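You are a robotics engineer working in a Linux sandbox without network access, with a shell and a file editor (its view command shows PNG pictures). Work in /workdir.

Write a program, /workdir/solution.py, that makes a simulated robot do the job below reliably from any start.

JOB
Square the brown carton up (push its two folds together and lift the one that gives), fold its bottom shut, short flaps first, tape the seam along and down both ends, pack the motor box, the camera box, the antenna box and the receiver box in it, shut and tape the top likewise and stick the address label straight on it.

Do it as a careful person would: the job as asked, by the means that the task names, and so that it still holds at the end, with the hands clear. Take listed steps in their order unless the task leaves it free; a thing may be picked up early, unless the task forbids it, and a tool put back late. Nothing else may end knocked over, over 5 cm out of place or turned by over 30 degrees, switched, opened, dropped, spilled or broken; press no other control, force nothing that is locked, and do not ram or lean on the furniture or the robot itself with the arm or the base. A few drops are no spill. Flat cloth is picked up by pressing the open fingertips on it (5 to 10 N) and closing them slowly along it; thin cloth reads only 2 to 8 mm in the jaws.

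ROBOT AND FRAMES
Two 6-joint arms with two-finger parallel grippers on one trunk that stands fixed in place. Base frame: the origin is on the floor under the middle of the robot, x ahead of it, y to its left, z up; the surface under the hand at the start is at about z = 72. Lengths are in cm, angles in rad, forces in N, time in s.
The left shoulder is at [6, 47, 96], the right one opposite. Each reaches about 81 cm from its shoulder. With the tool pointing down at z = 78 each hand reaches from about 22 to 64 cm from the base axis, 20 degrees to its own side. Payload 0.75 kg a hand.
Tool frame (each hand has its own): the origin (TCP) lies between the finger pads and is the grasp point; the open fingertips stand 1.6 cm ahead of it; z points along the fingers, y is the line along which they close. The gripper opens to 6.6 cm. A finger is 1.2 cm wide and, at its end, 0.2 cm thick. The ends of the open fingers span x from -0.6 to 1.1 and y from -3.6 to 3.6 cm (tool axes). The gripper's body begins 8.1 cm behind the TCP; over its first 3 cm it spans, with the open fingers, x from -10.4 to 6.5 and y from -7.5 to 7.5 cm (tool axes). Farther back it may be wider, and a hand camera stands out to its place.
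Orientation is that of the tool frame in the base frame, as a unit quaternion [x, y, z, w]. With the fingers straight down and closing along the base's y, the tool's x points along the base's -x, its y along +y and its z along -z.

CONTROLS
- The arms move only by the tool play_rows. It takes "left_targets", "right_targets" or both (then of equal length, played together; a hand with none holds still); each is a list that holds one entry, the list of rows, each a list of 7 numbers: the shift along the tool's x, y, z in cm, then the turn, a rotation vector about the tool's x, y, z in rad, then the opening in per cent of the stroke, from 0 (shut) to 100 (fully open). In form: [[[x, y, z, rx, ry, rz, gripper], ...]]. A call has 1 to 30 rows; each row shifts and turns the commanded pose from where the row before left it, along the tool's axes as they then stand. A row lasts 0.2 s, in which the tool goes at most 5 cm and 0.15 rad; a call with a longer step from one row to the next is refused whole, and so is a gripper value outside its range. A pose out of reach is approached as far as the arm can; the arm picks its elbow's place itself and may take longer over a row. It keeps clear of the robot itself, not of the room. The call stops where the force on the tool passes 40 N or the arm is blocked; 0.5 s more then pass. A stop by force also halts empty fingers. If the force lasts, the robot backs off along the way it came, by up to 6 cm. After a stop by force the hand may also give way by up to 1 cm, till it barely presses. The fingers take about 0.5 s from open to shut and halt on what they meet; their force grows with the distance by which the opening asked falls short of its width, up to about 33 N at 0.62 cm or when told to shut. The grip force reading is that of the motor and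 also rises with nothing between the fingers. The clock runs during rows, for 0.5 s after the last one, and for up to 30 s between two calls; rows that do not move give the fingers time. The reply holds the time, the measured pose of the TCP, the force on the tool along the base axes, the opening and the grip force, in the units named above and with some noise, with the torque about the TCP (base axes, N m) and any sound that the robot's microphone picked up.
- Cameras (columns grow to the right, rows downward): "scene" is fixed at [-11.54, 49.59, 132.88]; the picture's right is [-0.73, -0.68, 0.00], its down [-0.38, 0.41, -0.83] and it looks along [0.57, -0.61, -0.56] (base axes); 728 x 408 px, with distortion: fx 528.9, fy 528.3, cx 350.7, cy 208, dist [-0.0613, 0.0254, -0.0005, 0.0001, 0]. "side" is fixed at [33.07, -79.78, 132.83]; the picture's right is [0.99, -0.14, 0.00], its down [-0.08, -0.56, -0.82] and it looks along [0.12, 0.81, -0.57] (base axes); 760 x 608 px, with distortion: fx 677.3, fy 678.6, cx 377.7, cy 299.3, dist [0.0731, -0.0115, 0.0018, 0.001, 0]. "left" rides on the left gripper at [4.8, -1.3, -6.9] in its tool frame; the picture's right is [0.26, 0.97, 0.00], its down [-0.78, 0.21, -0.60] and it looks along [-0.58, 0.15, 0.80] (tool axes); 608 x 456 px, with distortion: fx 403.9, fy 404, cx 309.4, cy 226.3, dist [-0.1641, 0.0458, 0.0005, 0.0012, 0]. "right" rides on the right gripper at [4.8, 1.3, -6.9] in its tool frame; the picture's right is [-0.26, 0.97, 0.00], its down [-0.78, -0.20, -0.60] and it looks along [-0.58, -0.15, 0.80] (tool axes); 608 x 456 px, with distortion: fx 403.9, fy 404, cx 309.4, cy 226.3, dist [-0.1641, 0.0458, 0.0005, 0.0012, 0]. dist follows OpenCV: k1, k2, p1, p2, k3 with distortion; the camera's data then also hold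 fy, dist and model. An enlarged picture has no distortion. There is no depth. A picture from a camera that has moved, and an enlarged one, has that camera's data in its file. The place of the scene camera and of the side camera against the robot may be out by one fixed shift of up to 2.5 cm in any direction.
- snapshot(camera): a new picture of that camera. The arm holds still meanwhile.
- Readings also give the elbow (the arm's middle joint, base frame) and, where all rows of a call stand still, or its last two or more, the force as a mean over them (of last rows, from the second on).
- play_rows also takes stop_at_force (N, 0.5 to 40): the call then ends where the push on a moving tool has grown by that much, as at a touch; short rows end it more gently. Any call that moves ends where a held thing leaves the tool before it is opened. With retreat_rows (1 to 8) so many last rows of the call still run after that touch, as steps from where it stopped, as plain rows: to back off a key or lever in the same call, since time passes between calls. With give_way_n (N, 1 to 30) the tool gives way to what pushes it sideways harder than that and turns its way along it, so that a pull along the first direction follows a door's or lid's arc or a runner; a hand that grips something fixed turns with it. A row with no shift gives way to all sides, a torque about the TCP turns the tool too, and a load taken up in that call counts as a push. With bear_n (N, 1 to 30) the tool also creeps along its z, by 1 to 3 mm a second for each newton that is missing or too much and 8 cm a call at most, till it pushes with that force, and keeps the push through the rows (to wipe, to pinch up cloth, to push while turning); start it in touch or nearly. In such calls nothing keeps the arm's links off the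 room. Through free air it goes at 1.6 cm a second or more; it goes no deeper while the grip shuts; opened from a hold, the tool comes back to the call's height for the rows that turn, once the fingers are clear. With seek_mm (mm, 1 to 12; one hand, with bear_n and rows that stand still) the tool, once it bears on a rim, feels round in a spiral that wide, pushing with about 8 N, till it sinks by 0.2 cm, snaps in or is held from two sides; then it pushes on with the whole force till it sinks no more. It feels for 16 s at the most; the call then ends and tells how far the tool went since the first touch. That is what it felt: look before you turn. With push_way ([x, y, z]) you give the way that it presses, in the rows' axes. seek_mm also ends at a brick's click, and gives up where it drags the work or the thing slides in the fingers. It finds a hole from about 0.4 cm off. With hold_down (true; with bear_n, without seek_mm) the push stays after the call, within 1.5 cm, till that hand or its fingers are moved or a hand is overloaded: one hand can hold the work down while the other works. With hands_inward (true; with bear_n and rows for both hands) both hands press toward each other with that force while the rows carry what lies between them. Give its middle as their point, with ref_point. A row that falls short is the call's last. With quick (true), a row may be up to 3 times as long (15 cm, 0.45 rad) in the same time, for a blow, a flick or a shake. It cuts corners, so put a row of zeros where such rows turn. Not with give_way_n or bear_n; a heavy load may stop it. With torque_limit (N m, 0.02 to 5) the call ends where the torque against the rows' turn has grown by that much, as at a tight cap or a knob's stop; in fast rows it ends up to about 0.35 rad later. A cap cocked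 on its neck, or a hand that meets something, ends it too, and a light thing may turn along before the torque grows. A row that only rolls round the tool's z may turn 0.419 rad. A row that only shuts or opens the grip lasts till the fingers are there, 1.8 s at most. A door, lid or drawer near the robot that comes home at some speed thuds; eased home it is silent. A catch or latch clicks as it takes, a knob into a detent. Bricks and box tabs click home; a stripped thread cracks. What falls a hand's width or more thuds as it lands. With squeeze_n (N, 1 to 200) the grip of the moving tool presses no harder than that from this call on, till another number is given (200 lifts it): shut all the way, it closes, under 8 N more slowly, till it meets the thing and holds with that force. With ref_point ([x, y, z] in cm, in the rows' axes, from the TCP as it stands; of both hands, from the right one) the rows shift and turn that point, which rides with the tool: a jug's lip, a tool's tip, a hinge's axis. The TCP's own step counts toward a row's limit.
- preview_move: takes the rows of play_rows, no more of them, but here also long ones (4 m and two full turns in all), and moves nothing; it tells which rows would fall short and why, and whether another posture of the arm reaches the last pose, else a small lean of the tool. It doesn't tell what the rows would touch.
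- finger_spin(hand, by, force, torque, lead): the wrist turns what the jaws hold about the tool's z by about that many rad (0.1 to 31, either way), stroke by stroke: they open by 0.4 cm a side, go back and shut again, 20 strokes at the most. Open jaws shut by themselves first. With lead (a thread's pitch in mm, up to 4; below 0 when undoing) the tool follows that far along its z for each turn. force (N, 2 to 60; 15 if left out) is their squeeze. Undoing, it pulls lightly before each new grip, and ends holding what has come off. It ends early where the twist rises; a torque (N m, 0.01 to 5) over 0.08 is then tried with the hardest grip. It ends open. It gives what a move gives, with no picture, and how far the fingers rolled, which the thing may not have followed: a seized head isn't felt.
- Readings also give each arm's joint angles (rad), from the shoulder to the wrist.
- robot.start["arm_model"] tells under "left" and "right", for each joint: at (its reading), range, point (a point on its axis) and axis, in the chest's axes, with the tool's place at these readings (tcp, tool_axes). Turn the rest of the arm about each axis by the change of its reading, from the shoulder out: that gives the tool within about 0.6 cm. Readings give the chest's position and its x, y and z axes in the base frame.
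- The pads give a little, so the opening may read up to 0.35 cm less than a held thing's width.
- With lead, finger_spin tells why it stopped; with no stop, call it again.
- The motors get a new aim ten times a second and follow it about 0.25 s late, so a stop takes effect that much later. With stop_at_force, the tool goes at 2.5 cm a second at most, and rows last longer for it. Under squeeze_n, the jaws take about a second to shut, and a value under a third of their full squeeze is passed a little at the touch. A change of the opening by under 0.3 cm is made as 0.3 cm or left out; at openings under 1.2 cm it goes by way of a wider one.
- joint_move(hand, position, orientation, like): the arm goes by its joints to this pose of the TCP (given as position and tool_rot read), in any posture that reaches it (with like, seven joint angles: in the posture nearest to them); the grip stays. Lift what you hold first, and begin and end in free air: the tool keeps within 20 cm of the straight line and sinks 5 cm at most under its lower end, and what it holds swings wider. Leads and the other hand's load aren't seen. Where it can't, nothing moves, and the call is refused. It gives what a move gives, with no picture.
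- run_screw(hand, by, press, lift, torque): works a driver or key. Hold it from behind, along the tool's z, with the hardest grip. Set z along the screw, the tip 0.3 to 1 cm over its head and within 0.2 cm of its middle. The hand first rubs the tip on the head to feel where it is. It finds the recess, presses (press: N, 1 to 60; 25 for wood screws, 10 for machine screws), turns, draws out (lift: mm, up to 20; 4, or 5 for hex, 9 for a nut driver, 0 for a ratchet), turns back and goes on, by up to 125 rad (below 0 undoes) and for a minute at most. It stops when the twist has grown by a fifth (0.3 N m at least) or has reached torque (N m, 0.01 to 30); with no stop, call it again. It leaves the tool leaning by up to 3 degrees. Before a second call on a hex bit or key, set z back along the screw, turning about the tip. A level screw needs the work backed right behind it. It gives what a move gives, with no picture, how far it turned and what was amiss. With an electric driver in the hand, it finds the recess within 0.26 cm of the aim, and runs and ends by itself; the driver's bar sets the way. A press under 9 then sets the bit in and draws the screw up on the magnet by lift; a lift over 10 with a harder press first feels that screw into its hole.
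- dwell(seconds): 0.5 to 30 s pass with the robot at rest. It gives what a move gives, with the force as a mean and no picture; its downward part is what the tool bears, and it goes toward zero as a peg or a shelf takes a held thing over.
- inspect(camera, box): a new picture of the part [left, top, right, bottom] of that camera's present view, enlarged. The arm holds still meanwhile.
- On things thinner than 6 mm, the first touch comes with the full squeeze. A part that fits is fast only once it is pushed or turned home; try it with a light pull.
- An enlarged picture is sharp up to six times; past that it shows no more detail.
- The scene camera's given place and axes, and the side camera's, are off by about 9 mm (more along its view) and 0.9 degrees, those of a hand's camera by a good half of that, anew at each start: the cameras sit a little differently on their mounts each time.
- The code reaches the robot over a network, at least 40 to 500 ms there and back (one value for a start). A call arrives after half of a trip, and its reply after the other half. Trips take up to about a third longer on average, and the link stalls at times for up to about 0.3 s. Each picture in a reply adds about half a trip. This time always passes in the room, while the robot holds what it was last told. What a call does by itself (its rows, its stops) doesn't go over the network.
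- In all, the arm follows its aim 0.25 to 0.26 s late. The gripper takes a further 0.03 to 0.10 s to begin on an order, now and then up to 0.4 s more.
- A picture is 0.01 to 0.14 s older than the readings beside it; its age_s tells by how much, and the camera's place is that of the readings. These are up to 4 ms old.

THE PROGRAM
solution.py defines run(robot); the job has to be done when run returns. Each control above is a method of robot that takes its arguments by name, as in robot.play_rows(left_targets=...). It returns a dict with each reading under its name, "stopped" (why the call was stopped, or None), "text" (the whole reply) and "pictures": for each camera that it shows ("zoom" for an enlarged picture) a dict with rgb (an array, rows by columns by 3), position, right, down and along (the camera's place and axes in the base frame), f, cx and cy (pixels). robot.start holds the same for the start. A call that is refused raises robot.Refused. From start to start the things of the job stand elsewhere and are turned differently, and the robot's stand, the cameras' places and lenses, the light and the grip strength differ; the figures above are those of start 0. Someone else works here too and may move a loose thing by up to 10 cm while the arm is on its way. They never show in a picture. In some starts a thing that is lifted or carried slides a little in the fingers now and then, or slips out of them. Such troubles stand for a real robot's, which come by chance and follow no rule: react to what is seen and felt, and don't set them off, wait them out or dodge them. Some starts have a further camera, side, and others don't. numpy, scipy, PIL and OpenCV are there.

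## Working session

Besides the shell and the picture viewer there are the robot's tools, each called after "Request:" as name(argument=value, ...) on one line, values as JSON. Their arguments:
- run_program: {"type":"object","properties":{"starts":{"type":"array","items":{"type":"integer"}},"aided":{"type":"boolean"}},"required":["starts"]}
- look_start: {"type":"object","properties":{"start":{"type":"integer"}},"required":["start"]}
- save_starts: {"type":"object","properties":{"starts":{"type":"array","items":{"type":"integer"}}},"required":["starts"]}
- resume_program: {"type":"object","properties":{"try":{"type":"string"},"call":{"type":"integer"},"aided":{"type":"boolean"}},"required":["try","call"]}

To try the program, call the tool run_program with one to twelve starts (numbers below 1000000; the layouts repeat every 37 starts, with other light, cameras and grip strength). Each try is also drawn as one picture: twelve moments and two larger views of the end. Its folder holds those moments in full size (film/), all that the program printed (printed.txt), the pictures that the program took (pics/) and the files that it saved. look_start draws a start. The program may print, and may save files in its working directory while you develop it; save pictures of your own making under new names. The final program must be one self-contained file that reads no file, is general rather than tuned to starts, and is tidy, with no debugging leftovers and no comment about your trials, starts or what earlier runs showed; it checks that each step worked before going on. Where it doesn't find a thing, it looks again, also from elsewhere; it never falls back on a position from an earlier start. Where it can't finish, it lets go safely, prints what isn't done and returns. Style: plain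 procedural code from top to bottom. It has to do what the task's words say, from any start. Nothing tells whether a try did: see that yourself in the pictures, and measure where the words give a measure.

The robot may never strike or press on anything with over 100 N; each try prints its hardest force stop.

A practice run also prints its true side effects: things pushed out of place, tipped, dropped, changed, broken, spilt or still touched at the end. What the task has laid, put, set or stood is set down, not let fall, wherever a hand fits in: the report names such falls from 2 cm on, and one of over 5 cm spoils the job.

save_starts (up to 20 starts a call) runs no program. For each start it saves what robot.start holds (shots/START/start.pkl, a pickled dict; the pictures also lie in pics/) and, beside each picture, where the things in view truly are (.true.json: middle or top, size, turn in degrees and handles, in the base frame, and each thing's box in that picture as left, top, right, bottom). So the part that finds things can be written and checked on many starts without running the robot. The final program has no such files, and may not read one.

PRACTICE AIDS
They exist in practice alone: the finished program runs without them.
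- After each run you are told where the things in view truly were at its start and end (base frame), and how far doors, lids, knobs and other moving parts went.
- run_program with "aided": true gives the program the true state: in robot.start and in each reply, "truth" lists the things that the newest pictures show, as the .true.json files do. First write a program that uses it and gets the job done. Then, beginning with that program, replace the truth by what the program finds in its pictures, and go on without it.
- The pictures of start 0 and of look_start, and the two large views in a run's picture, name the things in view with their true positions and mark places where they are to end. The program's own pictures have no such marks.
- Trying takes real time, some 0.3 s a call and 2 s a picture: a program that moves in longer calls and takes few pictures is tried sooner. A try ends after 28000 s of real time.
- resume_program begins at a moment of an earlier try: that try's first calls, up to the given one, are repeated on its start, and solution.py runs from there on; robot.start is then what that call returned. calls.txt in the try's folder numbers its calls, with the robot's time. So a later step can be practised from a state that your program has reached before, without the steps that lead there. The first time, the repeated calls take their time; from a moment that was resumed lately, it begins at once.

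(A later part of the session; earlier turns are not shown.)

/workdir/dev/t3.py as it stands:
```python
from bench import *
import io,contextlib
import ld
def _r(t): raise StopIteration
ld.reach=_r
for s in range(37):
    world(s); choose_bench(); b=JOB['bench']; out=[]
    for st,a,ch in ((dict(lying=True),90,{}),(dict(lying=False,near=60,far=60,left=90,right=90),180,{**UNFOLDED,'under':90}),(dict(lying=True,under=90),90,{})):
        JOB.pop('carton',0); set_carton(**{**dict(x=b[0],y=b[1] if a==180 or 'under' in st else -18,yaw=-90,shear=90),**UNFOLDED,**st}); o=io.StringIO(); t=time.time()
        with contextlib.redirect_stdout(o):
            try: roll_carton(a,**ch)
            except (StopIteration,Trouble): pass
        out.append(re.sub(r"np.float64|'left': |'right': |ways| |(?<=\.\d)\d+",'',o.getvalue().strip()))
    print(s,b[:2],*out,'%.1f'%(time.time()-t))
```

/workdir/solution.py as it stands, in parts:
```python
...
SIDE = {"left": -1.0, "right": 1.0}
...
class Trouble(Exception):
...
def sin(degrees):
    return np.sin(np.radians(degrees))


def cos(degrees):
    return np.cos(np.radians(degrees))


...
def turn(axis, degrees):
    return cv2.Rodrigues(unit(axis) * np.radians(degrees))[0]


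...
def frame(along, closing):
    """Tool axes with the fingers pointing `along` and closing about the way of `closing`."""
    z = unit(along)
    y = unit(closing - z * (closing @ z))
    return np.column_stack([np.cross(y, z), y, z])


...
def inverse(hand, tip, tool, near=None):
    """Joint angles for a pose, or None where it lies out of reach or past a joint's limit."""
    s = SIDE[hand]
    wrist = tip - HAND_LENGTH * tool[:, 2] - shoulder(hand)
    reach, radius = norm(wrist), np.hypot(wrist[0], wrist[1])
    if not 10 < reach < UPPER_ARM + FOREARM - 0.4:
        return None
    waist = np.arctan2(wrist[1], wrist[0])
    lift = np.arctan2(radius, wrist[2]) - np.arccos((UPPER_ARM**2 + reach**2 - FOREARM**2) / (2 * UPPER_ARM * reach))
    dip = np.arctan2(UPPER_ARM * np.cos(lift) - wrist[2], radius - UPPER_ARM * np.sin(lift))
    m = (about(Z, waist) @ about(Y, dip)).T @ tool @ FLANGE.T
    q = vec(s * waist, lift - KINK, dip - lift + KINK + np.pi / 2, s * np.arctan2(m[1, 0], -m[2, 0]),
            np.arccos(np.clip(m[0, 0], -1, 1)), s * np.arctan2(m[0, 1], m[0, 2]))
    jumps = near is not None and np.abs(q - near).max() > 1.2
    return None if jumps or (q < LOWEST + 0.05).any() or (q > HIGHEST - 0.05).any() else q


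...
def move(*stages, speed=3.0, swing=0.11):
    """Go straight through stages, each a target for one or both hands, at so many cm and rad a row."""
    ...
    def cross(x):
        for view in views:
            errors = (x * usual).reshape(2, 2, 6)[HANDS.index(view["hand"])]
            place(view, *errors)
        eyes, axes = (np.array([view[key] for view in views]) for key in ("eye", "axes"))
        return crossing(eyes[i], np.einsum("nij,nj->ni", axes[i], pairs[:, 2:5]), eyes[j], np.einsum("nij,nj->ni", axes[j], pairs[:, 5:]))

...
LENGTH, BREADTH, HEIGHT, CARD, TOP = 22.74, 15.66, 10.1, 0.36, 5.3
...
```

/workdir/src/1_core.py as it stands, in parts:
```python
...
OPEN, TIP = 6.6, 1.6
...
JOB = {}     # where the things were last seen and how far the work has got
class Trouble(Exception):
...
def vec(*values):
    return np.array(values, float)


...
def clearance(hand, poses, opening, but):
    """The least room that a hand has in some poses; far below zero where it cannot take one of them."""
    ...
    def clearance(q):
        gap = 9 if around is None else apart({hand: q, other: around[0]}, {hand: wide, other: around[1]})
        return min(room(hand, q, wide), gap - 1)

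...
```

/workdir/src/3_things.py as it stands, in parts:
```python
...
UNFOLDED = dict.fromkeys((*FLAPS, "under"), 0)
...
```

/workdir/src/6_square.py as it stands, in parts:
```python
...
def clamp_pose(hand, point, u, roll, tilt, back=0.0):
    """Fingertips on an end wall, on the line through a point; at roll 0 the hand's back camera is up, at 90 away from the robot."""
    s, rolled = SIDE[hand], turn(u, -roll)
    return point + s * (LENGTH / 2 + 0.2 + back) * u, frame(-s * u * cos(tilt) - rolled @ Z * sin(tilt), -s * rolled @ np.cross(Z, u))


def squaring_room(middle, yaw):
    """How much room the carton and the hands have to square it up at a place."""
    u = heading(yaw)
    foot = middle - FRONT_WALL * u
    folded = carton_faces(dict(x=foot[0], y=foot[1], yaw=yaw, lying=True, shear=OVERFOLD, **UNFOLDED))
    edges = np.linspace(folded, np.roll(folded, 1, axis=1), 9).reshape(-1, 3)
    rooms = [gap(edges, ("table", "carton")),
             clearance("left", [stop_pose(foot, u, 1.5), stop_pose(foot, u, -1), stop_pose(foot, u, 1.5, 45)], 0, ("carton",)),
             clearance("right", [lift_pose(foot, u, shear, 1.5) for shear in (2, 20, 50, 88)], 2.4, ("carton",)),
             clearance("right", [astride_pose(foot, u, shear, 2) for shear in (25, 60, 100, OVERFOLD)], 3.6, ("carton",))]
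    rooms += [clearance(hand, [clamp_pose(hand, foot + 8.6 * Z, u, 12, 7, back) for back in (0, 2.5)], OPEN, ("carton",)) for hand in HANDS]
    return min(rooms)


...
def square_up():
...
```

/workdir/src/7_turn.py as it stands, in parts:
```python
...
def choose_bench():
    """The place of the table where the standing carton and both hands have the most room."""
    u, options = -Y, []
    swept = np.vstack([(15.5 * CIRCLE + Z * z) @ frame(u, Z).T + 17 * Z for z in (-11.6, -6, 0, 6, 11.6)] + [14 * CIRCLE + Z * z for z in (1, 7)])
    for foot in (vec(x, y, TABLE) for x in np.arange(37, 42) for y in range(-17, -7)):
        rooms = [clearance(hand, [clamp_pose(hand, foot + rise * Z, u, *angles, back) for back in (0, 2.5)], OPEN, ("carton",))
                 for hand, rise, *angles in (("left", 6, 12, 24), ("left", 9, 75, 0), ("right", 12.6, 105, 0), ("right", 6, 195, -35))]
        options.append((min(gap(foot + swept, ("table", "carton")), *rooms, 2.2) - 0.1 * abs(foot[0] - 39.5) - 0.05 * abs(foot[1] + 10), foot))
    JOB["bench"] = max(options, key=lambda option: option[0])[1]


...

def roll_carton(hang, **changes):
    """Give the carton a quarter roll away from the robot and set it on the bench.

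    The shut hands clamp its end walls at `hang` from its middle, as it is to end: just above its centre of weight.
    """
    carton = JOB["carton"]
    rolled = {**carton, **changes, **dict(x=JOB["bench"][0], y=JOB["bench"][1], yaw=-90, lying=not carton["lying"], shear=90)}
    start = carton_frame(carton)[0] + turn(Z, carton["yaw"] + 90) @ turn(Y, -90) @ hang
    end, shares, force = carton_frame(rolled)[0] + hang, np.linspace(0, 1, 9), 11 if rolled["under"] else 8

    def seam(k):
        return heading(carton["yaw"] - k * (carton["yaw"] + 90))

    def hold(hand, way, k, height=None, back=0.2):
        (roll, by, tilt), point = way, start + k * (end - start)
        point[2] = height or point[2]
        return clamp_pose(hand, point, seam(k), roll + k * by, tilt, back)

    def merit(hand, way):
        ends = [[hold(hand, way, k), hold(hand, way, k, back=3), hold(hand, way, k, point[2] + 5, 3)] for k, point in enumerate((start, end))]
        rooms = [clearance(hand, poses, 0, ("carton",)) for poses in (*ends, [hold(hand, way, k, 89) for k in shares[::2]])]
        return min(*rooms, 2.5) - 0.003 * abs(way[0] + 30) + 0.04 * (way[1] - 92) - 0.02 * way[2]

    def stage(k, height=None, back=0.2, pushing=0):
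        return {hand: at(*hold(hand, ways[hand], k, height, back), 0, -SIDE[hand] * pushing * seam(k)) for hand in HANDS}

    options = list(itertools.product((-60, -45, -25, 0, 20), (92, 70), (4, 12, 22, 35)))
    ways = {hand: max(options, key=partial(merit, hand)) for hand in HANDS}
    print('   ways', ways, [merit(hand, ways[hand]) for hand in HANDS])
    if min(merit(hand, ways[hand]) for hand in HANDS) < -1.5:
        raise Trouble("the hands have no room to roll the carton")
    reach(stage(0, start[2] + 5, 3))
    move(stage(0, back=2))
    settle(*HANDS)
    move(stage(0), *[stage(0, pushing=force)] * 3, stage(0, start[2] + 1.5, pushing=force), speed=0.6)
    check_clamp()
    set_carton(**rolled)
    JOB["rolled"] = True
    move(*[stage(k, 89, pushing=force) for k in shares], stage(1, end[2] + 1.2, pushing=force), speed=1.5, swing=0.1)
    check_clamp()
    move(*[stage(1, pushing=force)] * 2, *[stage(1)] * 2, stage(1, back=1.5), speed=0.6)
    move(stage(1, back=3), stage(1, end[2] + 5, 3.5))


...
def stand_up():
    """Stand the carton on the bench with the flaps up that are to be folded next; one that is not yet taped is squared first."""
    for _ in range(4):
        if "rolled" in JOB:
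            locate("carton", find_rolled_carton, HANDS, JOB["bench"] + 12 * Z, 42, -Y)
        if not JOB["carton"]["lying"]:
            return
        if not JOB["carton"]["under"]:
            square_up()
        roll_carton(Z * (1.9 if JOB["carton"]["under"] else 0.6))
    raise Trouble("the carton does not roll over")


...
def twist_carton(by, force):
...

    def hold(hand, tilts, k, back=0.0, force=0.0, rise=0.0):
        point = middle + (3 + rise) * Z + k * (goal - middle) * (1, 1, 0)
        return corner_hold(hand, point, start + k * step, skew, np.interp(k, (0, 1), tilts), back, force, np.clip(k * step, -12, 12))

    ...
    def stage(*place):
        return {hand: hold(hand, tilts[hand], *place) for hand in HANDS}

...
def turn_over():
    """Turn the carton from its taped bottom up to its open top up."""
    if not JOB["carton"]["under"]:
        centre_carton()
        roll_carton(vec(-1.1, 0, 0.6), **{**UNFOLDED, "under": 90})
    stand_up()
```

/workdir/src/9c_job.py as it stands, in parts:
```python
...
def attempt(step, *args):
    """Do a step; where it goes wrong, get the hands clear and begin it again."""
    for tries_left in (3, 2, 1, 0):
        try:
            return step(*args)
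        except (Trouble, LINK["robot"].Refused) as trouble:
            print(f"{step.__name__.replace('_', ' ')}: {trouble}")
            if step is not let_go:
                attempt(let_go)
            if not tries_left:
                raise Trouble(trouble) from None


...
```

```bash
cd /workdir; python3 - <<'P'
s=open('src/7_turn.py').read()
s=s.replace("def roll_carton(hang, **changes):","def roll_carton(hang, angle, **changes):")
s=s.replace("itertools.product((-60, -45, -25, 0, 20), (92, 70), (4, 12, 22, 35))","itertools.product((0, 12, 25), (angle, angle - 10, angle - 20, angle - 35), (1, 7, 13))")
s=s.replace("- 0.003 * abs(way[0] + 30) + 0.04 * (way[1] - 92) - 0.02 * way[2]","- 0.003 * way[0] - 0.03 * (angle - way[1]) - 0.02 * way[2]")
s=s.replace("return min(*rooms, 2.5)","return min(*rooms, 1.8)")
s=s.replace('''        if not JOB["carton"]["under"]:
            square_up()
        roll_carton(Z * (1.9 if JOB["carton"]["under"] else 0.6))''','''        if JOB["carton"]["under"]:
            roll_carton(3.3 * Z, 82)
        else:
            square_up()
            roll_carton(0.6 * Z, 92)''').replace("vec(-1.1, 0, 0.6),","vec(-1.1, 0, 0.8), 90,")
s=s.replace('''        rooms = [clearance(hand, [clamp_pose(hand, foot + rise * Z, u, *angles, back) for back in (0, 2.5)], OPEN, ("carton",))
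                 for hand, rise, *angles in (("left", 6, 12, 24), ("left", 9, 75, 0), ("right", 12.6, 105, 0), ("right", 6, 195, -35))]''',
'''        rooms = [clearance(hand, [clamp_pose(hand, foot + rise * Z, u, roll, 1, back) for back in (0, 2.5)], 0, ("carton",))
                 for hand in HANDS for rise, roll in ((13.2, 90), (8.6, 75), (7.8, 0))]''')
open('src/7_turn.py','w').write(s)
s=open('dev/t3.py').read()
s=s.replace("((dict(lying=True),90,{}),(dict(lying=False,near=60,far=60,left=90,right=90),180,{**UNFOLDED,'under':90}),(dict(lying=True,under=90),90,{}))","((dict(lying=True),(0.6*Z,92),{}),(dict(lying=False,near=60,far=60,left=90,right=90),(vec(-1.1,0,0.8),90),{**UNFOLDED,'under':90}),(dict(lying=True,under=90),(3.3*Z,82),{}))").replace("a==180 or","ch or").replace("roll_carton(a,","roll_carton(*a,")
open('dev/t3.py','w').write(s)
P
cd dev; python3 t3.py
```

```text
0 [38. -9.] {(0,92,1),(12,92,1)}[1.7,1.7] {(0,90,1),(0,90,1)}[1.7,1.7] {(0,72,1),(12,82,1)}[1.4,1.7] 0.9
1 [ 39. -10.] {(0,92,1),(0,92,1)}[1.7,1.7] {(0,90,1),(0,90,1)}[1.7,1.7] {(0,72,1),(12,82,1)}[1.4,1.7] 0.9
2 [ 38. -17.] {(0,92,1),(12,92,1)}[1.7,1.7] {(0,70,1),(0,90,1)}[1.1,1.7] {(0,72,1),(12,82,1)}[1.4,1.7] 0.9
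3 [ 39. -17.] {(0,92,1),(0,92,1)}[1.7,1.7] {(0,90,7),(0,90,1)}[1.6,1.7] {(0,82,7),(12,82,1)}[(1.6),1.7] 0.9
4 [ 39. -10.] {(0,92,1),(0,92,1)}[1.7,1.7] {(0,90,1),(0,90,1)}[1.7,1.7] {(0,82,1),(12,82,1)}[1.7,1.7] 0.9
5 [ 39. -10.] {(0,92,1),(0,92,1)}[1.7,1.7] {(0,90,1),(0,90,1)}[1.7,1.7] {(0,82,1),(12,82,1)}[1.7,1.7] 0.9
6 [ 39. -10.] {(0,92,1),(0,92,1)}[1.7,1.7] {(0,90,1),(0,90,1)}[1.7,1.7] {(0,82,1),(12,82,1)}[1.7,1.7] 0.4
7 [ 38. -10.] {(0,92,1),(12,92,1)}[1.7,1.7] {(25,90,1),(0,90,1)}[(1.3),1.7] {(0,72,1),(12,82,1)}[1.4,1.7] 0.4
8 [ 39. -10.] {(0,92,1),(0,92,1)}[1.7,1.7] {(0,90,1),(0,90,1)}[1.7,1.7] {(0,82,1),(12,82,1)}[1.7,1.7] 0.4
9 [ 39. -10.] {(0,92,1),(0,92,1)}[1.7,1.7] {(0,90,1),(0,90,1)}[1.7,1.7] {(0,72,1),(12,82,1)}[1.4,1.7] 0.5
10 [ 38. -17.] {(0,92,1),(12,92,1)}[1.7,1.7] {(0,70,1),(0,90,1)}[1.1,1.7] {(0,72,1),(12,82,1)}[1.4,1.7] 0.4
11 [ 38. -10.] {(0,92,1),(12,92,1)}[1.7,1.7] {(0,90,1),(0,90,1)}[1.7,1.7] {(12,82,1),(12,82,1)}[(1.5),1.7] 0.4
12 [ 38. -16.] {(0,92,1),(12,92,1)}[1.7,1.7] {(0,70,1),(0,90,1)}[1.1,1.7] {(0,72,1),(12,82,1)}[(1.3),1.7] 0.4
13 [ 39. -15.] {(0,92,1),(0,92,1)}[1.7,1.7] {(0,55,1),(0,90,1)}[0.7,1.7] {(0,47,1),(12,82,1)}[(0.5),1.7] 0.6
14 [ 38. -17.] {(0,92,1),(12,92,1)}[1.7,1.7] {(0,70,1),(0,90,1)}[1.1,1.7] {(0,72,1),(12,82,1)}[1.4,1.7] 0.6
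15 [ 38. -13.] {(0,92,1),(12,92,1)}[1.7,1.7] {(25,90,1),(0,90,1)}[1.7,1.7] {(0,72,1),(12,82,1)}[1.4,1.7] 0.4
16 [ 39. -10.] {(0,92,1),(0,92,1)}[1.7,1.7] {(0,90,1),(0,90,1)}[1.7,1.7] {(0,82,1),(12,82,1)}[1.7,1.7] 0.4
17 [ 39. -10.] {(0,92,1),(0,92,1)}[1.7,1.7] {(0,90,1),(0,90,1)}[(1.6),1.7] {(0,82,1),(12,82,1)}[(1.7),1.7] 0.5
18 [ 39. -10.] {(0,92,1),(0,92,1)}[1.7,1.7] {(0,90,7),(0,90,1)}[1.6,1.7] {(0,72,1),(12,82,1)}[1.4,1.7] 0.4
19 [ 39. -10.] {(0,92,1),(0,92,1)}[1.7,1.7] {(0,90,1),(0,90,1)}[1.7,1.7] {(12,82,1),(12,82,1)}[(1.5),1.7] 0.4
20 [ 38. -17.] {(0,92,1),(12,92,1)}[1.7,1.7] {(0,70,1),(0,90,1)}[(1.1),1.7] {(0,47,1),(12,82,1)}[0.7,1.7] 0.4
21 [ 39. -10.] {(0,92,1),(0,92,1)}[1.7,1.7] {(0,90,1),(0,90,1)}[1.7,1.7] {(0,82,1),(12,82,1)}[1.7,1.7] 0.4
22 [ 39. -10.] {(0,92,1),(0,92,1)}[1.7,1.7] {(0,90,1),(0,90,1)}[1.7,1.7] {(0,82,1),(12,82,1)}[1.7,1.7] 0.4
23 [ 38. -11.] {(0,92,1),(12,92,1)}[1.7,1.7] {(0,55,1),(0,90,1)}[(0.2),1.7] {(0,72,1),(12,82,1)}[(0.0),1.7] 0.4
24 [ 38. -14.] {(0,92,1),(12,92,1)}[1.7,1.7] {(0,90,1),(0,90,1)}[(1.5),1.7] {(0,82,1),(12,82,1)}[(1.4),1.7] 0.4
25 [ 39. -10.] {(0,92,1),(0,92,1)}[1.7,1.7] {(0,90,1),(0,90,1)}[1.7,1.7] {(0,82,1),(12,82,1)}[1.7,1.7] 0.4
26 [ 38. -10.] {(0,92,1),(12,92,1)}[1.7,1.7] {(0,70,1),(0,90,1)}[1.1,1.7] {(0,72,1),(12,82,1)}[1.4,1.7] 0.4
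27 [ 38. -17.] {(0,92,13),(12,92,1)}[(0.1),1.7] {(0,80,1),(0,90,1)}[(-0.3),1.7] {(0,82,1),(12,82,1)}[(-0.3),1.7] 0.4
28 [ 39. -10.] {(0,92,1),(0,92,1)}[1.7,1.7] {(0,90,1),(0,90,1)}[1.7,1.7] {(0,82,1),(12,82,1)}[1.7,1.7] 0.4
29 [ 39. -10.] {(0,92,1),(0,92,1)}[1.7,1.7] {(0,90,1),(0,90,1)}[1.7,1.7] {(0,82,1),(12,82,1)}[1.7,1.7] 0.4
30 [ 38. -14.] {(0,92,1),(12,92,1)}[1.7,1.7] {(0,70,1),(0,90,1)}[1.1,1.7] {(0,72,1),(12,82,1)}[(1.4),1.7] 0.4
31 [ 38. -16.] {(0,92,1),(12,92,1)}[1.7,1.7] {(25,90,1),(0,90,1)}[(1.6),1.7] {(0,72,1),(12,82,1)}[1.4,1.7] 0.4
32 [ 39. -10.] {(0,92,1),(0,92,1)}[1.7,1.7] {(0,90,1),(0,90,1)}[1.7,1.7] {(0,82,1),(12,82,1)}[1.7,1.7] 0.4
33 [ 39. -10.] {(0,92,1),(0,92,1)}[1.7,1.7] {(0,90,1),(0,90,1)}[1.7,1.7] {(0,72,1),(12,82,1)}[1.4,1.7] 0.7
34 [ 39. -10.] {(0,92,1),(0,92,1)}[1.7,1.7] {(0,90,1),(0,90,1)}[1.7,1.7] {(0,82,1),(12,82,1)}[1.7,1.7] 0.5
35 [ 38. -10.] {(0,92,1),(12,92,1)}[1.7,1.7] {(0,90,7),(0,90,1)}[(1.5),1.7] {(0,72,1),(12,82,1)}[1.4,1.7] 0.4
36 [ 38. -16.] {(0,92,1),(12,92,1)}[1.7,1.7] {(12,90,1),(0,90,1)}[(1.2),1.7] {(0,72,1),(12,82,1)}[1.4,1.7] 0.4
```

```bash
cd /workdir; FILM="roll_carton:6" dev/r 127_start11/ck_turn_over1.pkl pack_box1; sed -i 's/for tries_left in (3, 2, 1, 0):/for tries_left in (0,):/' solution.py
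```

```text
15:30:46
```

Request:
resume_program(try="127_start11", call=349, aided=true)

```text
start 11: the program ran to its end; ended at 772 s after 93 calls; force stops 0; side effects: ct motor is still touched; ct camera is still touched; ct antenna is still touched; ct receiver is still touched; picture: runs/133_start11/film.png
truly, at the start (base frame, cm): brown carton middle [40.4, -14.9, 72.2], turned -78.0 degrees; motor box middle [29.4, 2.7, 74.0], turned 117.0 degrees; brown carton inside top [36.0, -15.8, 79.8], turned -78.0 degrees; camera box middle [43.8, 14.9, 73.8], turned -172.0 degrees; antenna box middle [42.1, 7.1, 73.4], turned 12.0 degrees; receiver box middle [40.8, 0.7, 73.2], turned 2.0 degrees; address label middle [55.0, 7.9, 79.5], turned -91.0 degrees; brown carton back bottom flap middle [34.8, -31.4, 73.1], turned to 0.0 degrees (shut 90.0, open 0.0); brown carton back wall middle [43.5, -29.6, 73.1], turned to 178.0 degrees (shut 90.0, open 0.0); brown carton right bottom flap middle [35.9, -34.8, 72.4], turned to -0.0 degrees (shut 90.0, open 0.0); brown carton front bottom flap middle [31.7, -16.7, 72.2], turned to 0.0 degrees (shut 90.0, open 0.0); brown carton right wall middle [44.2, -33.0, 72.4], turned to 2.0 degrees (shut 90.0, open 0.0); brown carton left bottom flap middle [31.4, -13.2, 72.8], turned to 0.0 degrees (shut 90.0, open 0.0); brown carton left wall middle [39.7, -11.5, 72.8], turned to 2.0 degrees (shut 90.0, open 0.0); brown carton back top flap middle [52.2, -27.7, 73.1], turned to 0.0 degrees (shut 90.0, open 0.0); brown carton right top flap middle [52.5, -31.2, 72.4], turned to -0.0 degrees (shut 90.0, open 0.0)
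truly, at the end (base frame, cm): brown carton middle [45.9, -11.1, 84.6], turned 91.0 degrees; motor box middle [3.5, -4.7, 85.3], turned 90.0 degrees; brown carton inside top [38.2, -11.3, 89.1], turned 91.0 degrees; camera box middle [3.9, 4.6, 85.1], turned 180.0 degrees; antenna box middle [13.8, 4.6, 84.7], turned 1.0 degrees; receiver box middle [13.4, -4.7, 84.5], turned 0.0 degrees; address label middle [55.0, 7.9, 79.5], turned -91.0 degrees; brown carton right bottom flap middle [37.9, -3.7, 89.2], turned to 91.7 degrees (shut 90.0, open 0.0); brown carton left bottom flap middle [38.5, -18.4, 89.2], turned to 92.1 degrees (shut 90.0, open 0.0); brown carton right wall middle [37.9, 0.1, 84.6], turned to 88.2 degrees (shut 90.0, open 0.0); brown carton left wall middle [38.4, -22.2, 84.6], turned to 88.2 degrees (shut 90.0, open 0.0); brown carton front bottom flap middle [42.1, -11.2, 89.7], turned to 90.3 degrees (shut 90.0, open 0.0); brown carton back bottom flap middle [34.3, -10.9, 89.7], turned to 90.2 degrees (shut 90.0, open 0.0); brown carton right top flap middle [38.0, 0.1, 76.2], turned to -0.0 degrees (shut 90.0, open 0.0); brown carton back wall middle [30.5, -11.0, 84.6], turned to 91.8 degrees (shut 90.0, open 0.0); brown carton left top flap middle [38.4, -22.2, 76.2], turned to 0.8 degrees (shut 90.0, open 0.0)
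truly, parts that move: brown carton back bottom flap turns from 90 (shut) to 0 (open) degrees: 0 at the start, 0 to 90.6 on the way, 90.2 at the end; brown carton back wall turns from 90 (shut) to 0 (open) degrees: 178 at the start, 91.8 to 178 on the way, 91.8 at the end; brown carton right bottom flap turns from 90 (shut) to 0 (open) degrees: -0 at the start, -0 to 98.5 on the way, 91.7 at the end; brown carton front bottom flap turns from 90 (shut) to 0 (open) degrees: 0 at the start, 0 to 90.5 on the way, 90.3 at the end; brown carton right wall turns from 90 (shut) to 0 (open) degrees: 2 at the start, 2 to 88.2 on the way, 88.2 at the end; brown carton left bottom flap turns from 90 (shut) to 0 (open) degrees: 0 at the start, 0 to 94.5 on the way, 92.1 at the end; brown carton left wall turns from 90 (shut) to 0 (open) degrees: 2 at the start, 2 to 88.2 on the way, 88.2 at the end; brown carton back top flap turns from 90 (shut) to 0 (open) degrees: 0 at the start, -0.9 to 0.5 on the way, 0.5 at the end
END turn_over1 t 771.1 calls 442 real 109
```

```bash
cd /workdir; W=62 dev/lg 133_start11 ways | head -60; cat src/5_boxes.py src/9a_pack.py
```

```text
ways {'left': (25, 90, 1), 'right': (0, 90, 1)} [1.705, 1.78]
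film 356 [47.0, -11.1, 84.6] 90.0 90 S 88.2 l [38.5 2.5 83.5] 
film 360 [46.9, -11.3, 84.6] 91.0 90 S 88.2 l [38.1 0.1 83.5] 
film 362 [46.7, -11.3, 85.7] 91.0 90 S 88.2 l [37.9 0.1 84.6] 
span 22.536102639042742
film 364 [46.3, -11.2, 87.1] 91.0 73 S 88.2 l [37.6 0.2 88.7] 
film 366 [43.8, -11.1, 82.7] 91.0 39 S 88.2 l [37.7 0.2 89.1] 
film 368 [39.2, -11.2, 80.4] 91.0 6 S 88.2 l [37.5 0.1 89. ] e
film 370 [38.0, -11.1, 73.1] 91.0 2 S 88.2 l [37.3 0.2 82. ] e
span 22.581459905329883
film 372 [38.3, -11.4, 72.3] 91.0 1 S 88.2 l [37.5 0.1 80.9] e
film 374 [38.3, -11.5, 72.2] 91.0 0 S 88.2 l [37.7 1.6 80.5] e
film 376 [38.3, -11.5, 72.2] 91.0 0 S 88.2 l [37.7 3.5 85.2] e
697.2 carton x 35.1 y -11.6 yaw -89.3 err [ 4.5 -0. 5. ] yaw -
697.2 carton x 38.1 y -11.3 yaw -89.7 err [-0.2 0.2 -0. ] yaw 
lying [(False, np.float32(18707.07)), (True, np.float32(19688.
ways {'left': (0, 72, 1), 'right': (12, 82, 1)} [1.48, 1.744]
film 383 [38.3, -11.5, 72.2] 91.0 0 S 88.2 l [34.7 1.8 79.8] e
film 387 [38.3, -11.4, 72.2] 91.0 0 S 88.2 l [33.9 0.1 79.9] e
film 389 [38.1, -11.3, 72.8] 91.0 1 S 88.2 l [33.7 0.1 80.7] e
film 391 [38.1, -11.4, 73.3] 91.0 0 S 88.2 l [33.7 0.1 81. ] e
span 22.553726372470468
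film 393 [27.6, -11.5, 82.0] 93.0 71 S 88.2 l [33.7 0.1 88.6] 
film 395 [26.5, -11.5, 86.4] 91.0 104 S 88.2 l [35.3 0.2 88.5]
film 397 [27.7, -11.4, 90.8] 91.0 131 S 88.2 l [36.7 0.3 88.7]
film 399 [29.9, -11.2, 90.7] 90.0 149 S 88.2 l [38. 0.4 85.9] 
film 401 [31.4, -11.2, 88.5] 90.0 163 S 88.2 l [38.1 0.4 81.7]
span 22.636496001829503
film 403 [32.6, -11.2, 88.2] 90.0 172 S 88.2 l [38.3 0.4 80.5]
film 405 [34.0, -10.9, 87.5] 88.0 180 S 88.2 l [39. 2.4 80.2] 
film 407 [34.0, -10.9, 87.5] 88.0 180 S 88.2 l [38.9 4.5 85.3]
732.5 carton x 38.1 y -10.3 yaw -91.4 err [ -3.6 0.7 -10.2] ya
732.5 carton x 41.2 y -10.7 yaw -91.2 err [ 7.2 0.2 -0. ] yaw 
lying [(False, np.float32(19055.432)), (True, np.float32(19477
ways {'left': (0, 72, 1), 'right': (12, 82, 1)} [1.48, 1.744]
film 414 [34.0, -10.9, 87.5] 88.0 180 S 88.2 l [38.3 2.7 79.9]
film 419 [34.0, -10.7, 87.5] 88.0 180 S 88.2 l [37.7 0.8 80. ]
film 421 [33.5, -10.6, 88.1] 89.0 179 S 88.2 l [37.2 0.8 80.3]
film 423 [33.5, -10.6, 88.6] 89.0 179 S 88.2 l [37.2 0.8 80.9]
span 22.619163864985786
film 425 [33.4, -10.5, 96.3] 88.0 179 S 88.2 l [37.2 0.6 88.6]
film 427 [37.6, -10.6, 97.4] 89.0 154 S 88.2 l [37.7 0.6 88.7]
film 429 [41.9, -10.9, 96.4] 91.0 126 S 88.2 l [38.1 0.4 88.8]
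film 431 [44.1, -11.0, 92.0] 91.0 109 S 88.2 l [38.2 0.3 86.1]
film 433 [45.1, -11.2, 87.0] 91.0 100 S 88.2 l [38.6 0.2 82.2]
span 22.602334860832844
film 435 [45.9, -11.1, 84.6] 91.0 90 S 88.2 l [38.5 0.3 81. ] 
film 437 [45.9, -11.1, 84.6] 91.0 90 S 88.2 l [39. 2.1 80.3] e
film 439 [45.9, -11.1, 84.6] 91.0 90 S 88.2 l [38.8 4.2 85. ] 
771.1 carton x 38.3 y -10.9 yaw -88.1 err [ 0. 0.5 -7.3] yaw 0
771.1 carton x 41.1 y -10.8 yaw -89.7 err [-4.8 0.3 2.9] yaw -
lying [(False, np.float32(20306.95)), (True, np.float32(18333.
carton [45.9, -11.1, 84.6] 91.0 90 Bt~0.5 Ft~1.2 Lt=0.8 Rt=-0
CHECKPOINT pack_box1 call 442 t=771.1 real=109
# ---------------------------------------------------------------- the boxes

PARKING = [vec(x, y, DECK) for x in (3.5, 13.5) for y in (4.8, -4.8, -14.4)]


def locate_box(name, hands):
    middle = JOB[name][0]
    hand = min(hands, key=lambda hand: norm(middle - shoulder(hand)) + 5 * SIDE[hand])
    return locate(name, lambda views, radius: find_box(name, views, middle, radius), [hand], middle + 2 * Z, 30)


def box_pose(place, tip, tool):
    """A pose given in the axes of a box that stands at a place (middle of its foot, yaw), put in the base frame."""
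    middle, yaw = place
    return middle + turn(Z, yaw) @ tip, turn(Z, yaw) @ tool


def best_grasp(name, place):
    """The roomiest way to take a box from the table: (merit, hand, tip, tool, opening), in the axes of the box."""
    size = vec(*BOXES[name][1])
    options = []
    for across, skew, roll, tilt, slide, spare in itertools.product(
            (X, -X, Y, -Y), (0, -18, 18), (0, -13, 13), (0, -20, 20, -35, 35, -48, 48), (0, -1, 1), (2.4, 1.3)):
        closing, along = turn(Z, skew) @ across, np.cross(across, Z)
        wide = abs(across @ size) / cos(skew) / cos(roll) + 2 * abs(sin(skew))
        if wide < 5.8:
            tool = turn(along, roll) @ frame(np.cross(closing, Z) * sin(tilt) - Z * cos(tilt), closing)
            opening = min(wide + spare, OPEN)
            tip = (Z * max(size[2] - 2.2, 0.95, 0.8 + opening / 2 * abs(sin(roll)))
                   + along * (slide * (abs(along @ size) / 2 - 1.4) + along @ tool[:, 2]))
            awkward = 0.01 * abs(tilt) + 0.25 * abs(slide) + 0.02 * abs(skew) + 0.04 * abs(roll)
            options.append((0.5 * (opening - wide) - awkward, tip, tool, opening))
    best = (-9.0, None, None, None, None)
    for (merit, tip, tool, opening), hand in itertools.product(sorted(options, key=lambda option: -option[0]), HANDS):
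        if merit + 1.5 > best[0]:
            clear = clearance(hand, [above(*box_pose(place, tip, tool), rise) for rise in (0, 3, 6)], opening, (name, "carton"))
            if clear > 0.15:
                merit += min(clear, 1.5) - 0.1 * (box_pose(place, tip, tool)[1][:, 0] @ vec(1, 0, 1) > 0)
                best = max(best, (merit, hand, tip, tool, opening), key=lambda option: option[0])
    return best


def best_push(name):
    """The push that brings a box to the best place for a grasp: (merit there, hand, tool, from, to)."""
    (middle, yaw), size = JOB[name], vec(*BOXES[name][1])
    points = middle + skin(size * (-0.5, -0.5, 0), size * (0.5, 0.5, 1)) @ turn(Z, yaw).T
    best = (-9.0, None, None, None, None)
    for way in map(heading, range(0, 360, 30)):
        if middle[0] + 6 * way[0] < min(middle[0], 38) or min(gap(points + k * way, (name, "table", "carton")) for k in (2, 4, 6)) < 0.8:
            continue
        rim = (size[:2] / 2 / (np.abs(way @ turn(Z, yaw))[:2] + 1e-6)).min()
        pushes = []
        for hand, tilt, azimuth, roll in itertools.product(HANDS, (10, 25, 38, 48), (-50, -25, 0, 25, 50), (0, 90, -90)):
            lean = bearing(middle - shoulder(hand)) + azimuth
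            tool = frame(heading(lean) * sin(tilt) - Z * cos(tilt), heading(lean + 90 + roll))
            start = middle + Z - (rim + 1.5 + max(0, -way @ tool[:, 2]) * 1.5 * size[2]) * way
            poses = [above(start, tool, rise) for rise in (0, 3, 6)] + [(start + 4 * way, tool), (start + 7.5 * way, tool)]
            clear = clearance(hand, poses, 0, (name, "carton"))
            if clear > 0.8 and clearance(hand, poses[:2], 0, ("carton",)) > 0.3:
                pushes.append((min(clear, 2) - 0.02 * tilt, hand, tool, start, start + 7.5 * way))
        if pushes:
            merit = best_grasp(name, (middle + 5 * way, yaw))[0] - 0.5 * (gap(points + 5 * way, set(WORLD) - {"carton"}) < 0.5)
            best = max(best, (merit, *max(pushes, key=lambda push: push[0])[1:]), key=lambda option: option[0])
    return best


def reach_alone(hand, tip, tool, opening):
    travel({hand: (inverse(hand, tip, tool), opening), OTHER[hand]: (REST, OPEN)})


def push_box(hand, tool, start, end):
    reach_alone(hand, *above(start, tool, 6), 0)
    go(hand, *above(start, tool, 1.5))
    settle(hand)
    move({hand: at(start)}, {hand: at(end)}, speed=1.2)
    move({hand: at(end + unit(start - end))}, {hand: at(*above(end + unit(start - end), tool, 6))})


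def take_box(name, views, hand, tip, tool, opening):
    """Take a box by a grasp given in its axes and lift it clear."""
    size, (middle, yaw) = vec(*BOXES[name][1]), JOB[name]
    reach_alone(hand, *above(*box_pose(JOB[name], tip, tool), 6), opening)
    if not find_box(name, views + [dict(picture(hand), close=True)], middle, 3) or norm(JOB[name][0] - middle) > 1.2:
        raise Trouble(f"the {name} is no longer where it was")
    JOB[name] = JOB[name][0], yaw + wrap(JOB[name][1] - yaw, 90 if size[0] == size[1] else 180)
    grasp = box_pose(JOB[name], tip, tool)
    go(hand, *above(*grasp, 3))
    settle(hand)
    go(hand, *grasp, speed=1.2)
    grip(hand, 0, 4)
    check_hold(hand, name)
    ARM[hand].update(load=(skin(size * (-0.5, -0.5, 0), size * (0.5, 0.5, 1)) - tip) @ tool, holds=(name, tip, tool, opening))
    WORLD.pop(name, None)
    go(hand, *above(*grasp, 6), speed=1.5)
    check_hold(hand, name)


def check_hold(hand, name):
    if width(hand) < 1.5:
        raise Trouble(f"the {hand} hand does not hold the {name}")


def put_on_deck(hand):
    """Set the box that a hand holds on the robot's deck; the back row is filled first, to leave room for a hand that leans."""
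    name, tip, tool, opening = ARM[hand]["holds"]
    size, options = vec(*BOXES[name][1]), []
    for (rank, middle), yaw in itertools.product(enumerate(PARKING), range(0, 360, 45)):
        poses = [above(*box_pose((middle, yaw), tip, tool), rise) for rise in (0, 6)]
        if clearance(hand, poses, opening, ("deck",)) > 0.7:
            askew = 20 * (yaw % 90 > 0) + 4 * (yaw % 180 > 0 and size[0] > size[1])
            options.append((effort(inverse(hand, *poses[1]), ARM[hand]["q"]) + 3 * max(0, poses[1][1][0, 2]) + askew + 5 * rank, (middle, yaw)))
    if not options:
        raise Trouble(f"there is no room for the {name} on the deck")
    place = min(options, key=lambda option: option[0])[1]
    tip, tool = box_pose(place, tip, tool)
    reach({hand: at(tip + 6 * Z, tool)})
    go(hand, tip + 1.5 * Z)
    go(hand, tip - 0.1 * Z, speed=0.7)
    check_hold(hand, name)
    release(hand, opening)
    JOB[name], WORLD[name] = place, placed(*place[0], place[1], [(Z * size[2] / 2, size)])
    go(hand, *above(tip, tool, 6))


def park_box(name):
    """Put a box on the robot's deck, out of the carton's way and in reach of the right hand."""
    for pushes in range(4):
        views = locate_box(name, HANDS)
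        if JOB[name][0][2] == DECK:
            return
        merit, hand, tip, tool, opening = best_grasp(name, JOB[name])
        better, *push = best_push(name) if merit < 1.6 and pushes < 3 else (merit,)
        if better < merit + 0.4:
            break
        push_box(*push)
    if hand is None:
        raise Trouble(f"no hand can get at the {name}")
    take_box(name, views, hand, tip, tool, opening)
    put_on_deck(hand)


# ---------------------------------------------------------------- packing

PACKING = {"motor box": (2.2, -3.5), "camera box": (2.3, 3.4), "antenna box": (-5.7, -3.4), "receiver box": (-4.9, 2.6)}
FLOOR = TABLE + 0.8


def pack_box(name):
    """Set a box down in its corner of the carton; the hand leans toward the middle, where there is room for it."""
    middle, u = centre_carton(*FLAPS)
    if max(JOB["carton"]["near"], JOB["carton"]["far"]) > -18:
        bend_long_flaps(middle + 5.5 * Z, u, -72)
        middle, u = centre_carton(*FLAPS)
    (along, across), size, v = PACKING[name], vec(*BOXES[name][1]), np.cross(Z, u)
    views = locate_box(name, ["right"])
    grasps = [(Z * max(size[2] - 1.8, 0.9) - (abs(along) - np.clip(abs(along), 2.5, 3.3)) * end * X, frame(-Z, -end * Y)) for end in (1, -1)]
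    opening = min(size[1] + 2.2, OPEN)

    def merit(grasp):
        poses = [above(*box_pose(JOB[name], *grasp), rise) for rise in (0, 6)]
        clear = min(clearance("right", poses, opening, (name, "deck")), 1)
        return clear if clear < 0 else clear + min(ease("right", inverse("right", *poses[0])), 0.5) - 0.1 * poses[0][1][0, 0]

    tip, tool = max(grasps, key=merit)
    take_box(name, views, "right", tip, tool, opening)
    axes = turn(u, 12.5 * np.sign(across)) @ turn(Z, bearing(along * tool[0, 0] * u))
    foot = vec(*middle[:2], FLOOR + 0.11 * size[1]) + along * u + across * v
    tip, tool = foot + axes @ tip, axes @ tool
    reach({"right": at(tip + 21 * Z, tool)})
    go("right", tip + 12 * Z)
    settle("right")
    go("right", tip + 2 * Z, speed=1.5)
    go("right", tip - 0.2 * Z, speed=0.6)
    check_hold("right", name)
    if (pose("right")[0] - tip)[2] > 1:
        go("right", tip + 21 * Z, speed=2)
        raise Trouble(f"something is in the way of the {name}")
    release("right", size[1] + 1)
    JOB[name] = foot, bearing(u)
    go("right", tip + 8 * Z, speed=2)
    total, count = agreement([picture("right")], [(BOXES[name][0], [corners(block(foot + size[2] / 2 * Z, turn(Z, bearing(u)), size))])])
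    go("right", tip + 19 * Z)
    print('   in carton', total / (count + 1), count)
    if total <= -0.6 * count:
        raise Trouble(f"the {name} is not to be seen in the carton")
```

```bash
cd /workdir; python3 - <<'P'
s=open('src/6_square.py').read()
s=s.replace('''    s, rolled = SIDE[hand], turn(u, -roll)
    return point + s * (LENGTH / 2 + 0.2 + back) * u, frame(-s * u * cos(tilt) - rolled @ Z * sin(tilt), -s * rolled @ np.cross(Z, u))''',
'''    s = SIDE[hand]
    return point + s * (LENGTH / 2 - 0.2 + back) * u, frame(-s * u * cos(tilt) - Z * sin(tilt), -s * turn(u, -roll) @ np.cross(Z, u))''')
s=s.replace('''clamp_pose(hand, foot + 8.6 * Z, u, 12, 7, back) for back in (0, 2.5)], OPEN,''','''clamp_pose(hand, foot + 7.8 * Z, u, 12, 7, back) for back in (0, 3)], 0,''')
open('src/6_square.py','w').write(s)
s=open('src/7_turn.py').read()
s=s.replace("def roll_carton(hang, angle, **changes):","def roll_carton(hang, **changes):")
s=s.replace("back=0.2","back=0.0").replace('11 if rolled["under"] else 8','10 if rolled["under"] else 7')
s=s.replace("(angle, angle - 10, angle - 20, angle - 35), (1, 7, 13))","(90, 78, 65), (3, 8, 13, 18))").replace("0.03 * (angle - way[1])","0.03 * (90 - way[1])")
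s=s.replace("roll_carton(3.3 * Z, 82)","roll_carton(1.4 * Z)").replace("roll_carton(0.6 * Z, 92)","roll_carton(0.3 * Z)").replace("vec(-1.1, 0, 0.8), 90,","vec(-1.1, 0, 0.3),")
s=s.replace('''clamp_pose(hand, foot + rise * Z, u, roll, 1, back) for back in (0, 2.5)], 0, ("carton",))
                 for hand in HANDS for rise, roll in ((13.2, 90), (8.6, 75), (7.8, 0))]''','''clamp_pose(hand, foot + 6.7 * Z, u, roll, 13, back) for back in (0, 3)], 0, ("carton",))
                 for hand in HANDS for roll in (5, 80)]''')
s=s.replace("move(stage(0, back=2))","move(stage(0, back=2.4))").replace("stage(1, back=1.5), speed","stage(1, back=2), speed").replace("move(stage(1, back=3), stage(1, end[2] + 5, 3.5))","move(stage(1, back=3), stage(1, end[2] + 5, 4))")
open('src/7_turn.py','w').write(s)
s=open('dev/t3.py').read()
s=s.replace("(0.6*Z,92)","(0.3*Z,)").replace("(vec(-1.1,0,0.8),90)","(vec(-1.1,0,0.3),)").replace("(3.3*Z,82)","(1.4*Z,)")
open('dev/t3.py','w').write(s)
P
FILM="roll_carton:6" dev/r 127_start11/ck_turn_over1.pkl pack_box1; sed -i 's/for tries_left in (3, 2, 1, 0):/for tries_left in (0,):/' solution.py; cd dev; python3 t3.py | sed 's/[{}]//g' | awk 'NR%3==0 || /\[\(?-/'
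```

```text
15:34:14
2 [ 38. -17.] (0,90,3),(0,90,3)[1.7,1.7] (0,90,18),(0,90,3)[1.4,1.7] (0,78,13),(0,90,13)[1.1,1.5] 0.7
5 [ 39. -10.] (0,90,3),(0,90,3)[1.7,1.7] (0,90,3),(0,90,3)[1.7,1.7] (0,90,13),(0,90,13)[1.5,1.5] 0.7
8 [ 39. -10.] (0,90,3),(0,90,3)[1.7,1.7] (0,90,3),(0,90,3)[1.7,1.7] (0,90,13),(0,90,13)[1.5,1.5] 0.7
11 [38. -9.] (0,90,3),(0,90,3)[1.7,1.7] (0,90,3),(0,90,3)[1.7,1.7] (0,90,13),(0,90,13)[1.5,1.5] 0.7
14 [ 38. -17.] (0,90,3),(0,90,3)[1.7,1.7] (0,90,13),(0,90,3)[1.5,1.7] (0,78,13),(0,90,13)[1.1,1.5] 0.7
17 [ 39. -10.] (0,90,3),(0,90,3)[1.7,1.7] (0,90,3),(0,90,3)[1.7,1.7] (0,90,13),(0,90,13)[1.5,1.5] 0.7
20 [ 38. -17.] (0,90,3),(0,90,3)[1.7,1.7] (0,90,18),(0,90,3)[1.4,1.7] (0,78,13),(0,90,13)[1.1,1.5] 0.6
23 [ 37. -17.] (0,90,3),(12,90,3)[1.7,1.7] (0,90,3),(0,90,3)[1.7,1.7] (0,90,13),(0,90,13)[1.5,1.5] 0.6
26 [ 37. -17.] (0,90,3),(12,90,3)[1.7,1.7] (25,90,3),(0,90,3)[(1.5),1.7] (0,78,13),(0,90,13)[1.1,1.5] 0.6
29 [ 39. -10.] (0,90,3),(0,90,3)[1.7,1.7] (0,90,3),(0,90,3)[1.7,1.7] (0,90,13),(0,90,13)[1.5,1.5] 0.6
32 [ 39. -10.] (0,90,3),(0,90,3)[1.7,1.7] (0,90,3),(0,90,3)[1.7,1.7] (0,90,13),(0,90,13)[1.5,1.5] 0.6
35 [ 39. -10.] (0,90,3),(0,90,3)[1.7,1.7] (0,90,13),(0,90,3)[1.5,1.7] (0,90,18),(0,90,13)[1.4,1.5] 0.5
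```

Request:
resume_program(try="127_start11", call=349, aided=true)

```text
start 11: the program ran to its end; ended at 741 s after 72 calls; force stops 0; side effects: ct motor is still touched; ct camera is still touched; ct antenna is still touched; ct receiver is still touched; picture: runs/134_start11/film.png
truly, at the start (base frame, cm): brown carton middle [40.4, -14.9, 72.2], turned -78.0 degrees; motor box middle [29.4, 2.7, 74.0], turned 117.0 degrees; brown carton inside top [36.0, -15.8, 79.8], turned -78.0 degrees; camera box middle [43.8, 14.9, 73.8], turned -172.0 degrees; antenna box middle [42.1, 7.1, 73.4], turned 12.0 degrees; receiver box middle [40.8, 0.7, 73.2], turned 2.0 degrees; address label middle [55.0, 7.9, 79.5], turned -91.0 degrees; brown carton back bottom flap middle [34.8, -31.4, 73.1], turned to 0.0 degrees (shut 90.0, open 0.0); brown carton back wall middle [43.5, -29.6, 73.1], turned to 178.0 degrees (shut 90.0, open 0.0); brown carton right bottom flap middle [35.9, -34.8, 72.4], turned to -0.0 degrees (shut 90.0, open 0.0); brown carton front bottom flap middle [31.7, -16.7, 72.2], turned to 0.0 degrees (shut 90.0, open 0.0); brown carton right wall middle [44.2, -33.0, 72.4], turned to 2.0 degrees (shut 90.0, open 0.0); brown carton left bottom flap middle [31.4, -13.2, 72.8], turned to 0.0 degrees (shut 90.0, open 0.0); brown carton left wall middle [39.7, -11.5, 72.8], turned to 2.0 degrees (shut 90.0, open 0.0); brown carton back top flap middle [52.2, -27.7, 73.1], turned to 0.0 degrees (shut 90.0, open 0.0); brown carton right top flap middle [52.5, -31.2, 72.4], turned to -0.0 degrees (shut 90.0, open 0.0)
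truly, at the end (base frame, cm): brown carton middle [31.4, -11.0, 77.2], turned 89.0 degrees; motor box middle [3.5, -4.7, 85.3], turned 90.0 degrees; camera box middle [3.9, 4.6, 85.1], turned 180.0 degrees; antenna box middle [13.8, 4.6, 84.7], turned 1.0 degrees; receiver box middle [13.4, -4.7, 84.5], turned 0.0 degrees; address label middle [55.0, 7.9, 79.5], turned -91.0 degrees; brown carton right top flap middle [39.3, 0.3, 85.7], turned to -0.0 degrees (shut 90.0, open 0.0); brown carton left top flap middle [38.9, -22.0, 85.7], turned to 0.0 degrees (shut 90.0, open 0.0); brown carton back top flap middle [46.8, -10.8, 86.1], turned to -0.4 degrees (shut 90.0, open 0.0); brown carton front top flap middle [31.5, -11.0, 86.1], turned to 1.0 degrees (shut 90.0, open 0.0); brown carton right wall middle [39.3, 0.3, 77.2], turned to 88.2 degrees (shut 90.0, open 0.0); brown carton left wall middle [38.9, -22.0, 77.2], turned to 88.2 degrees (shut 90.0, open 0.0); label feeder middle [58.8, 7.8, 75.7], turned -91.0 degrees; brown carton right bottom flap middle [39.4, -3.5, 72.6], turned to 90.8 degrees (shut 90.0, open 0.0); brown carton back wall middle [46.8, -10.8, 77.2], turned to 91.8 degrees (shut 90.0, open 0.0); brown carton left bottom flap middle [38.9, -18.2, 72.7], turned to 91.4 degrees (shut 90.0, open 0.0)
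truly, parts that move: brown carton back bottom flap turns from 90 (shut) to 0 (open) degrees: 0 at the start, 0 to 90.6 on the way, 90.3 at the end; brown carton back wall turns from 90 (shut) to 0 (open) degrees: 178 at the start, 91.8 to 178 on the way, 91.8 at the end; brown carton right bottom flap turns from 90 (shut) to 0 (open) degrees: -0 at the start, -0 to 98.5 on the way, 90.8 at the end; brown carton front bottom flap turns from 90 (shut) to 0 (open) degrees: 0 at the start, 0 to 90.5 on the way, 90.4 at the end; brown carton right wall turns from 90 (shut) to 0 (open) degrees: 2 at the start, 2 to 88.2 on the way, 88.2 at the end; brown carton left bottom flap turns from 90 (shut) to 0 (open) degrees: 0 at the start, 0 to 94.5 on the way, 91.4 at the end; brown carton left wall turns from 90 (shut) to 0 (open) degrees: 2 at the start, 2 to 88.2 on the way, 88.2 at the end; brown carton back top flap turns from 90 (shut) to 0 (open) degrees: 0 at the start, -0.9 to 0 on the way, -0.4 at the end
END turn_over1 t 740.8 calls 421 real 90
```

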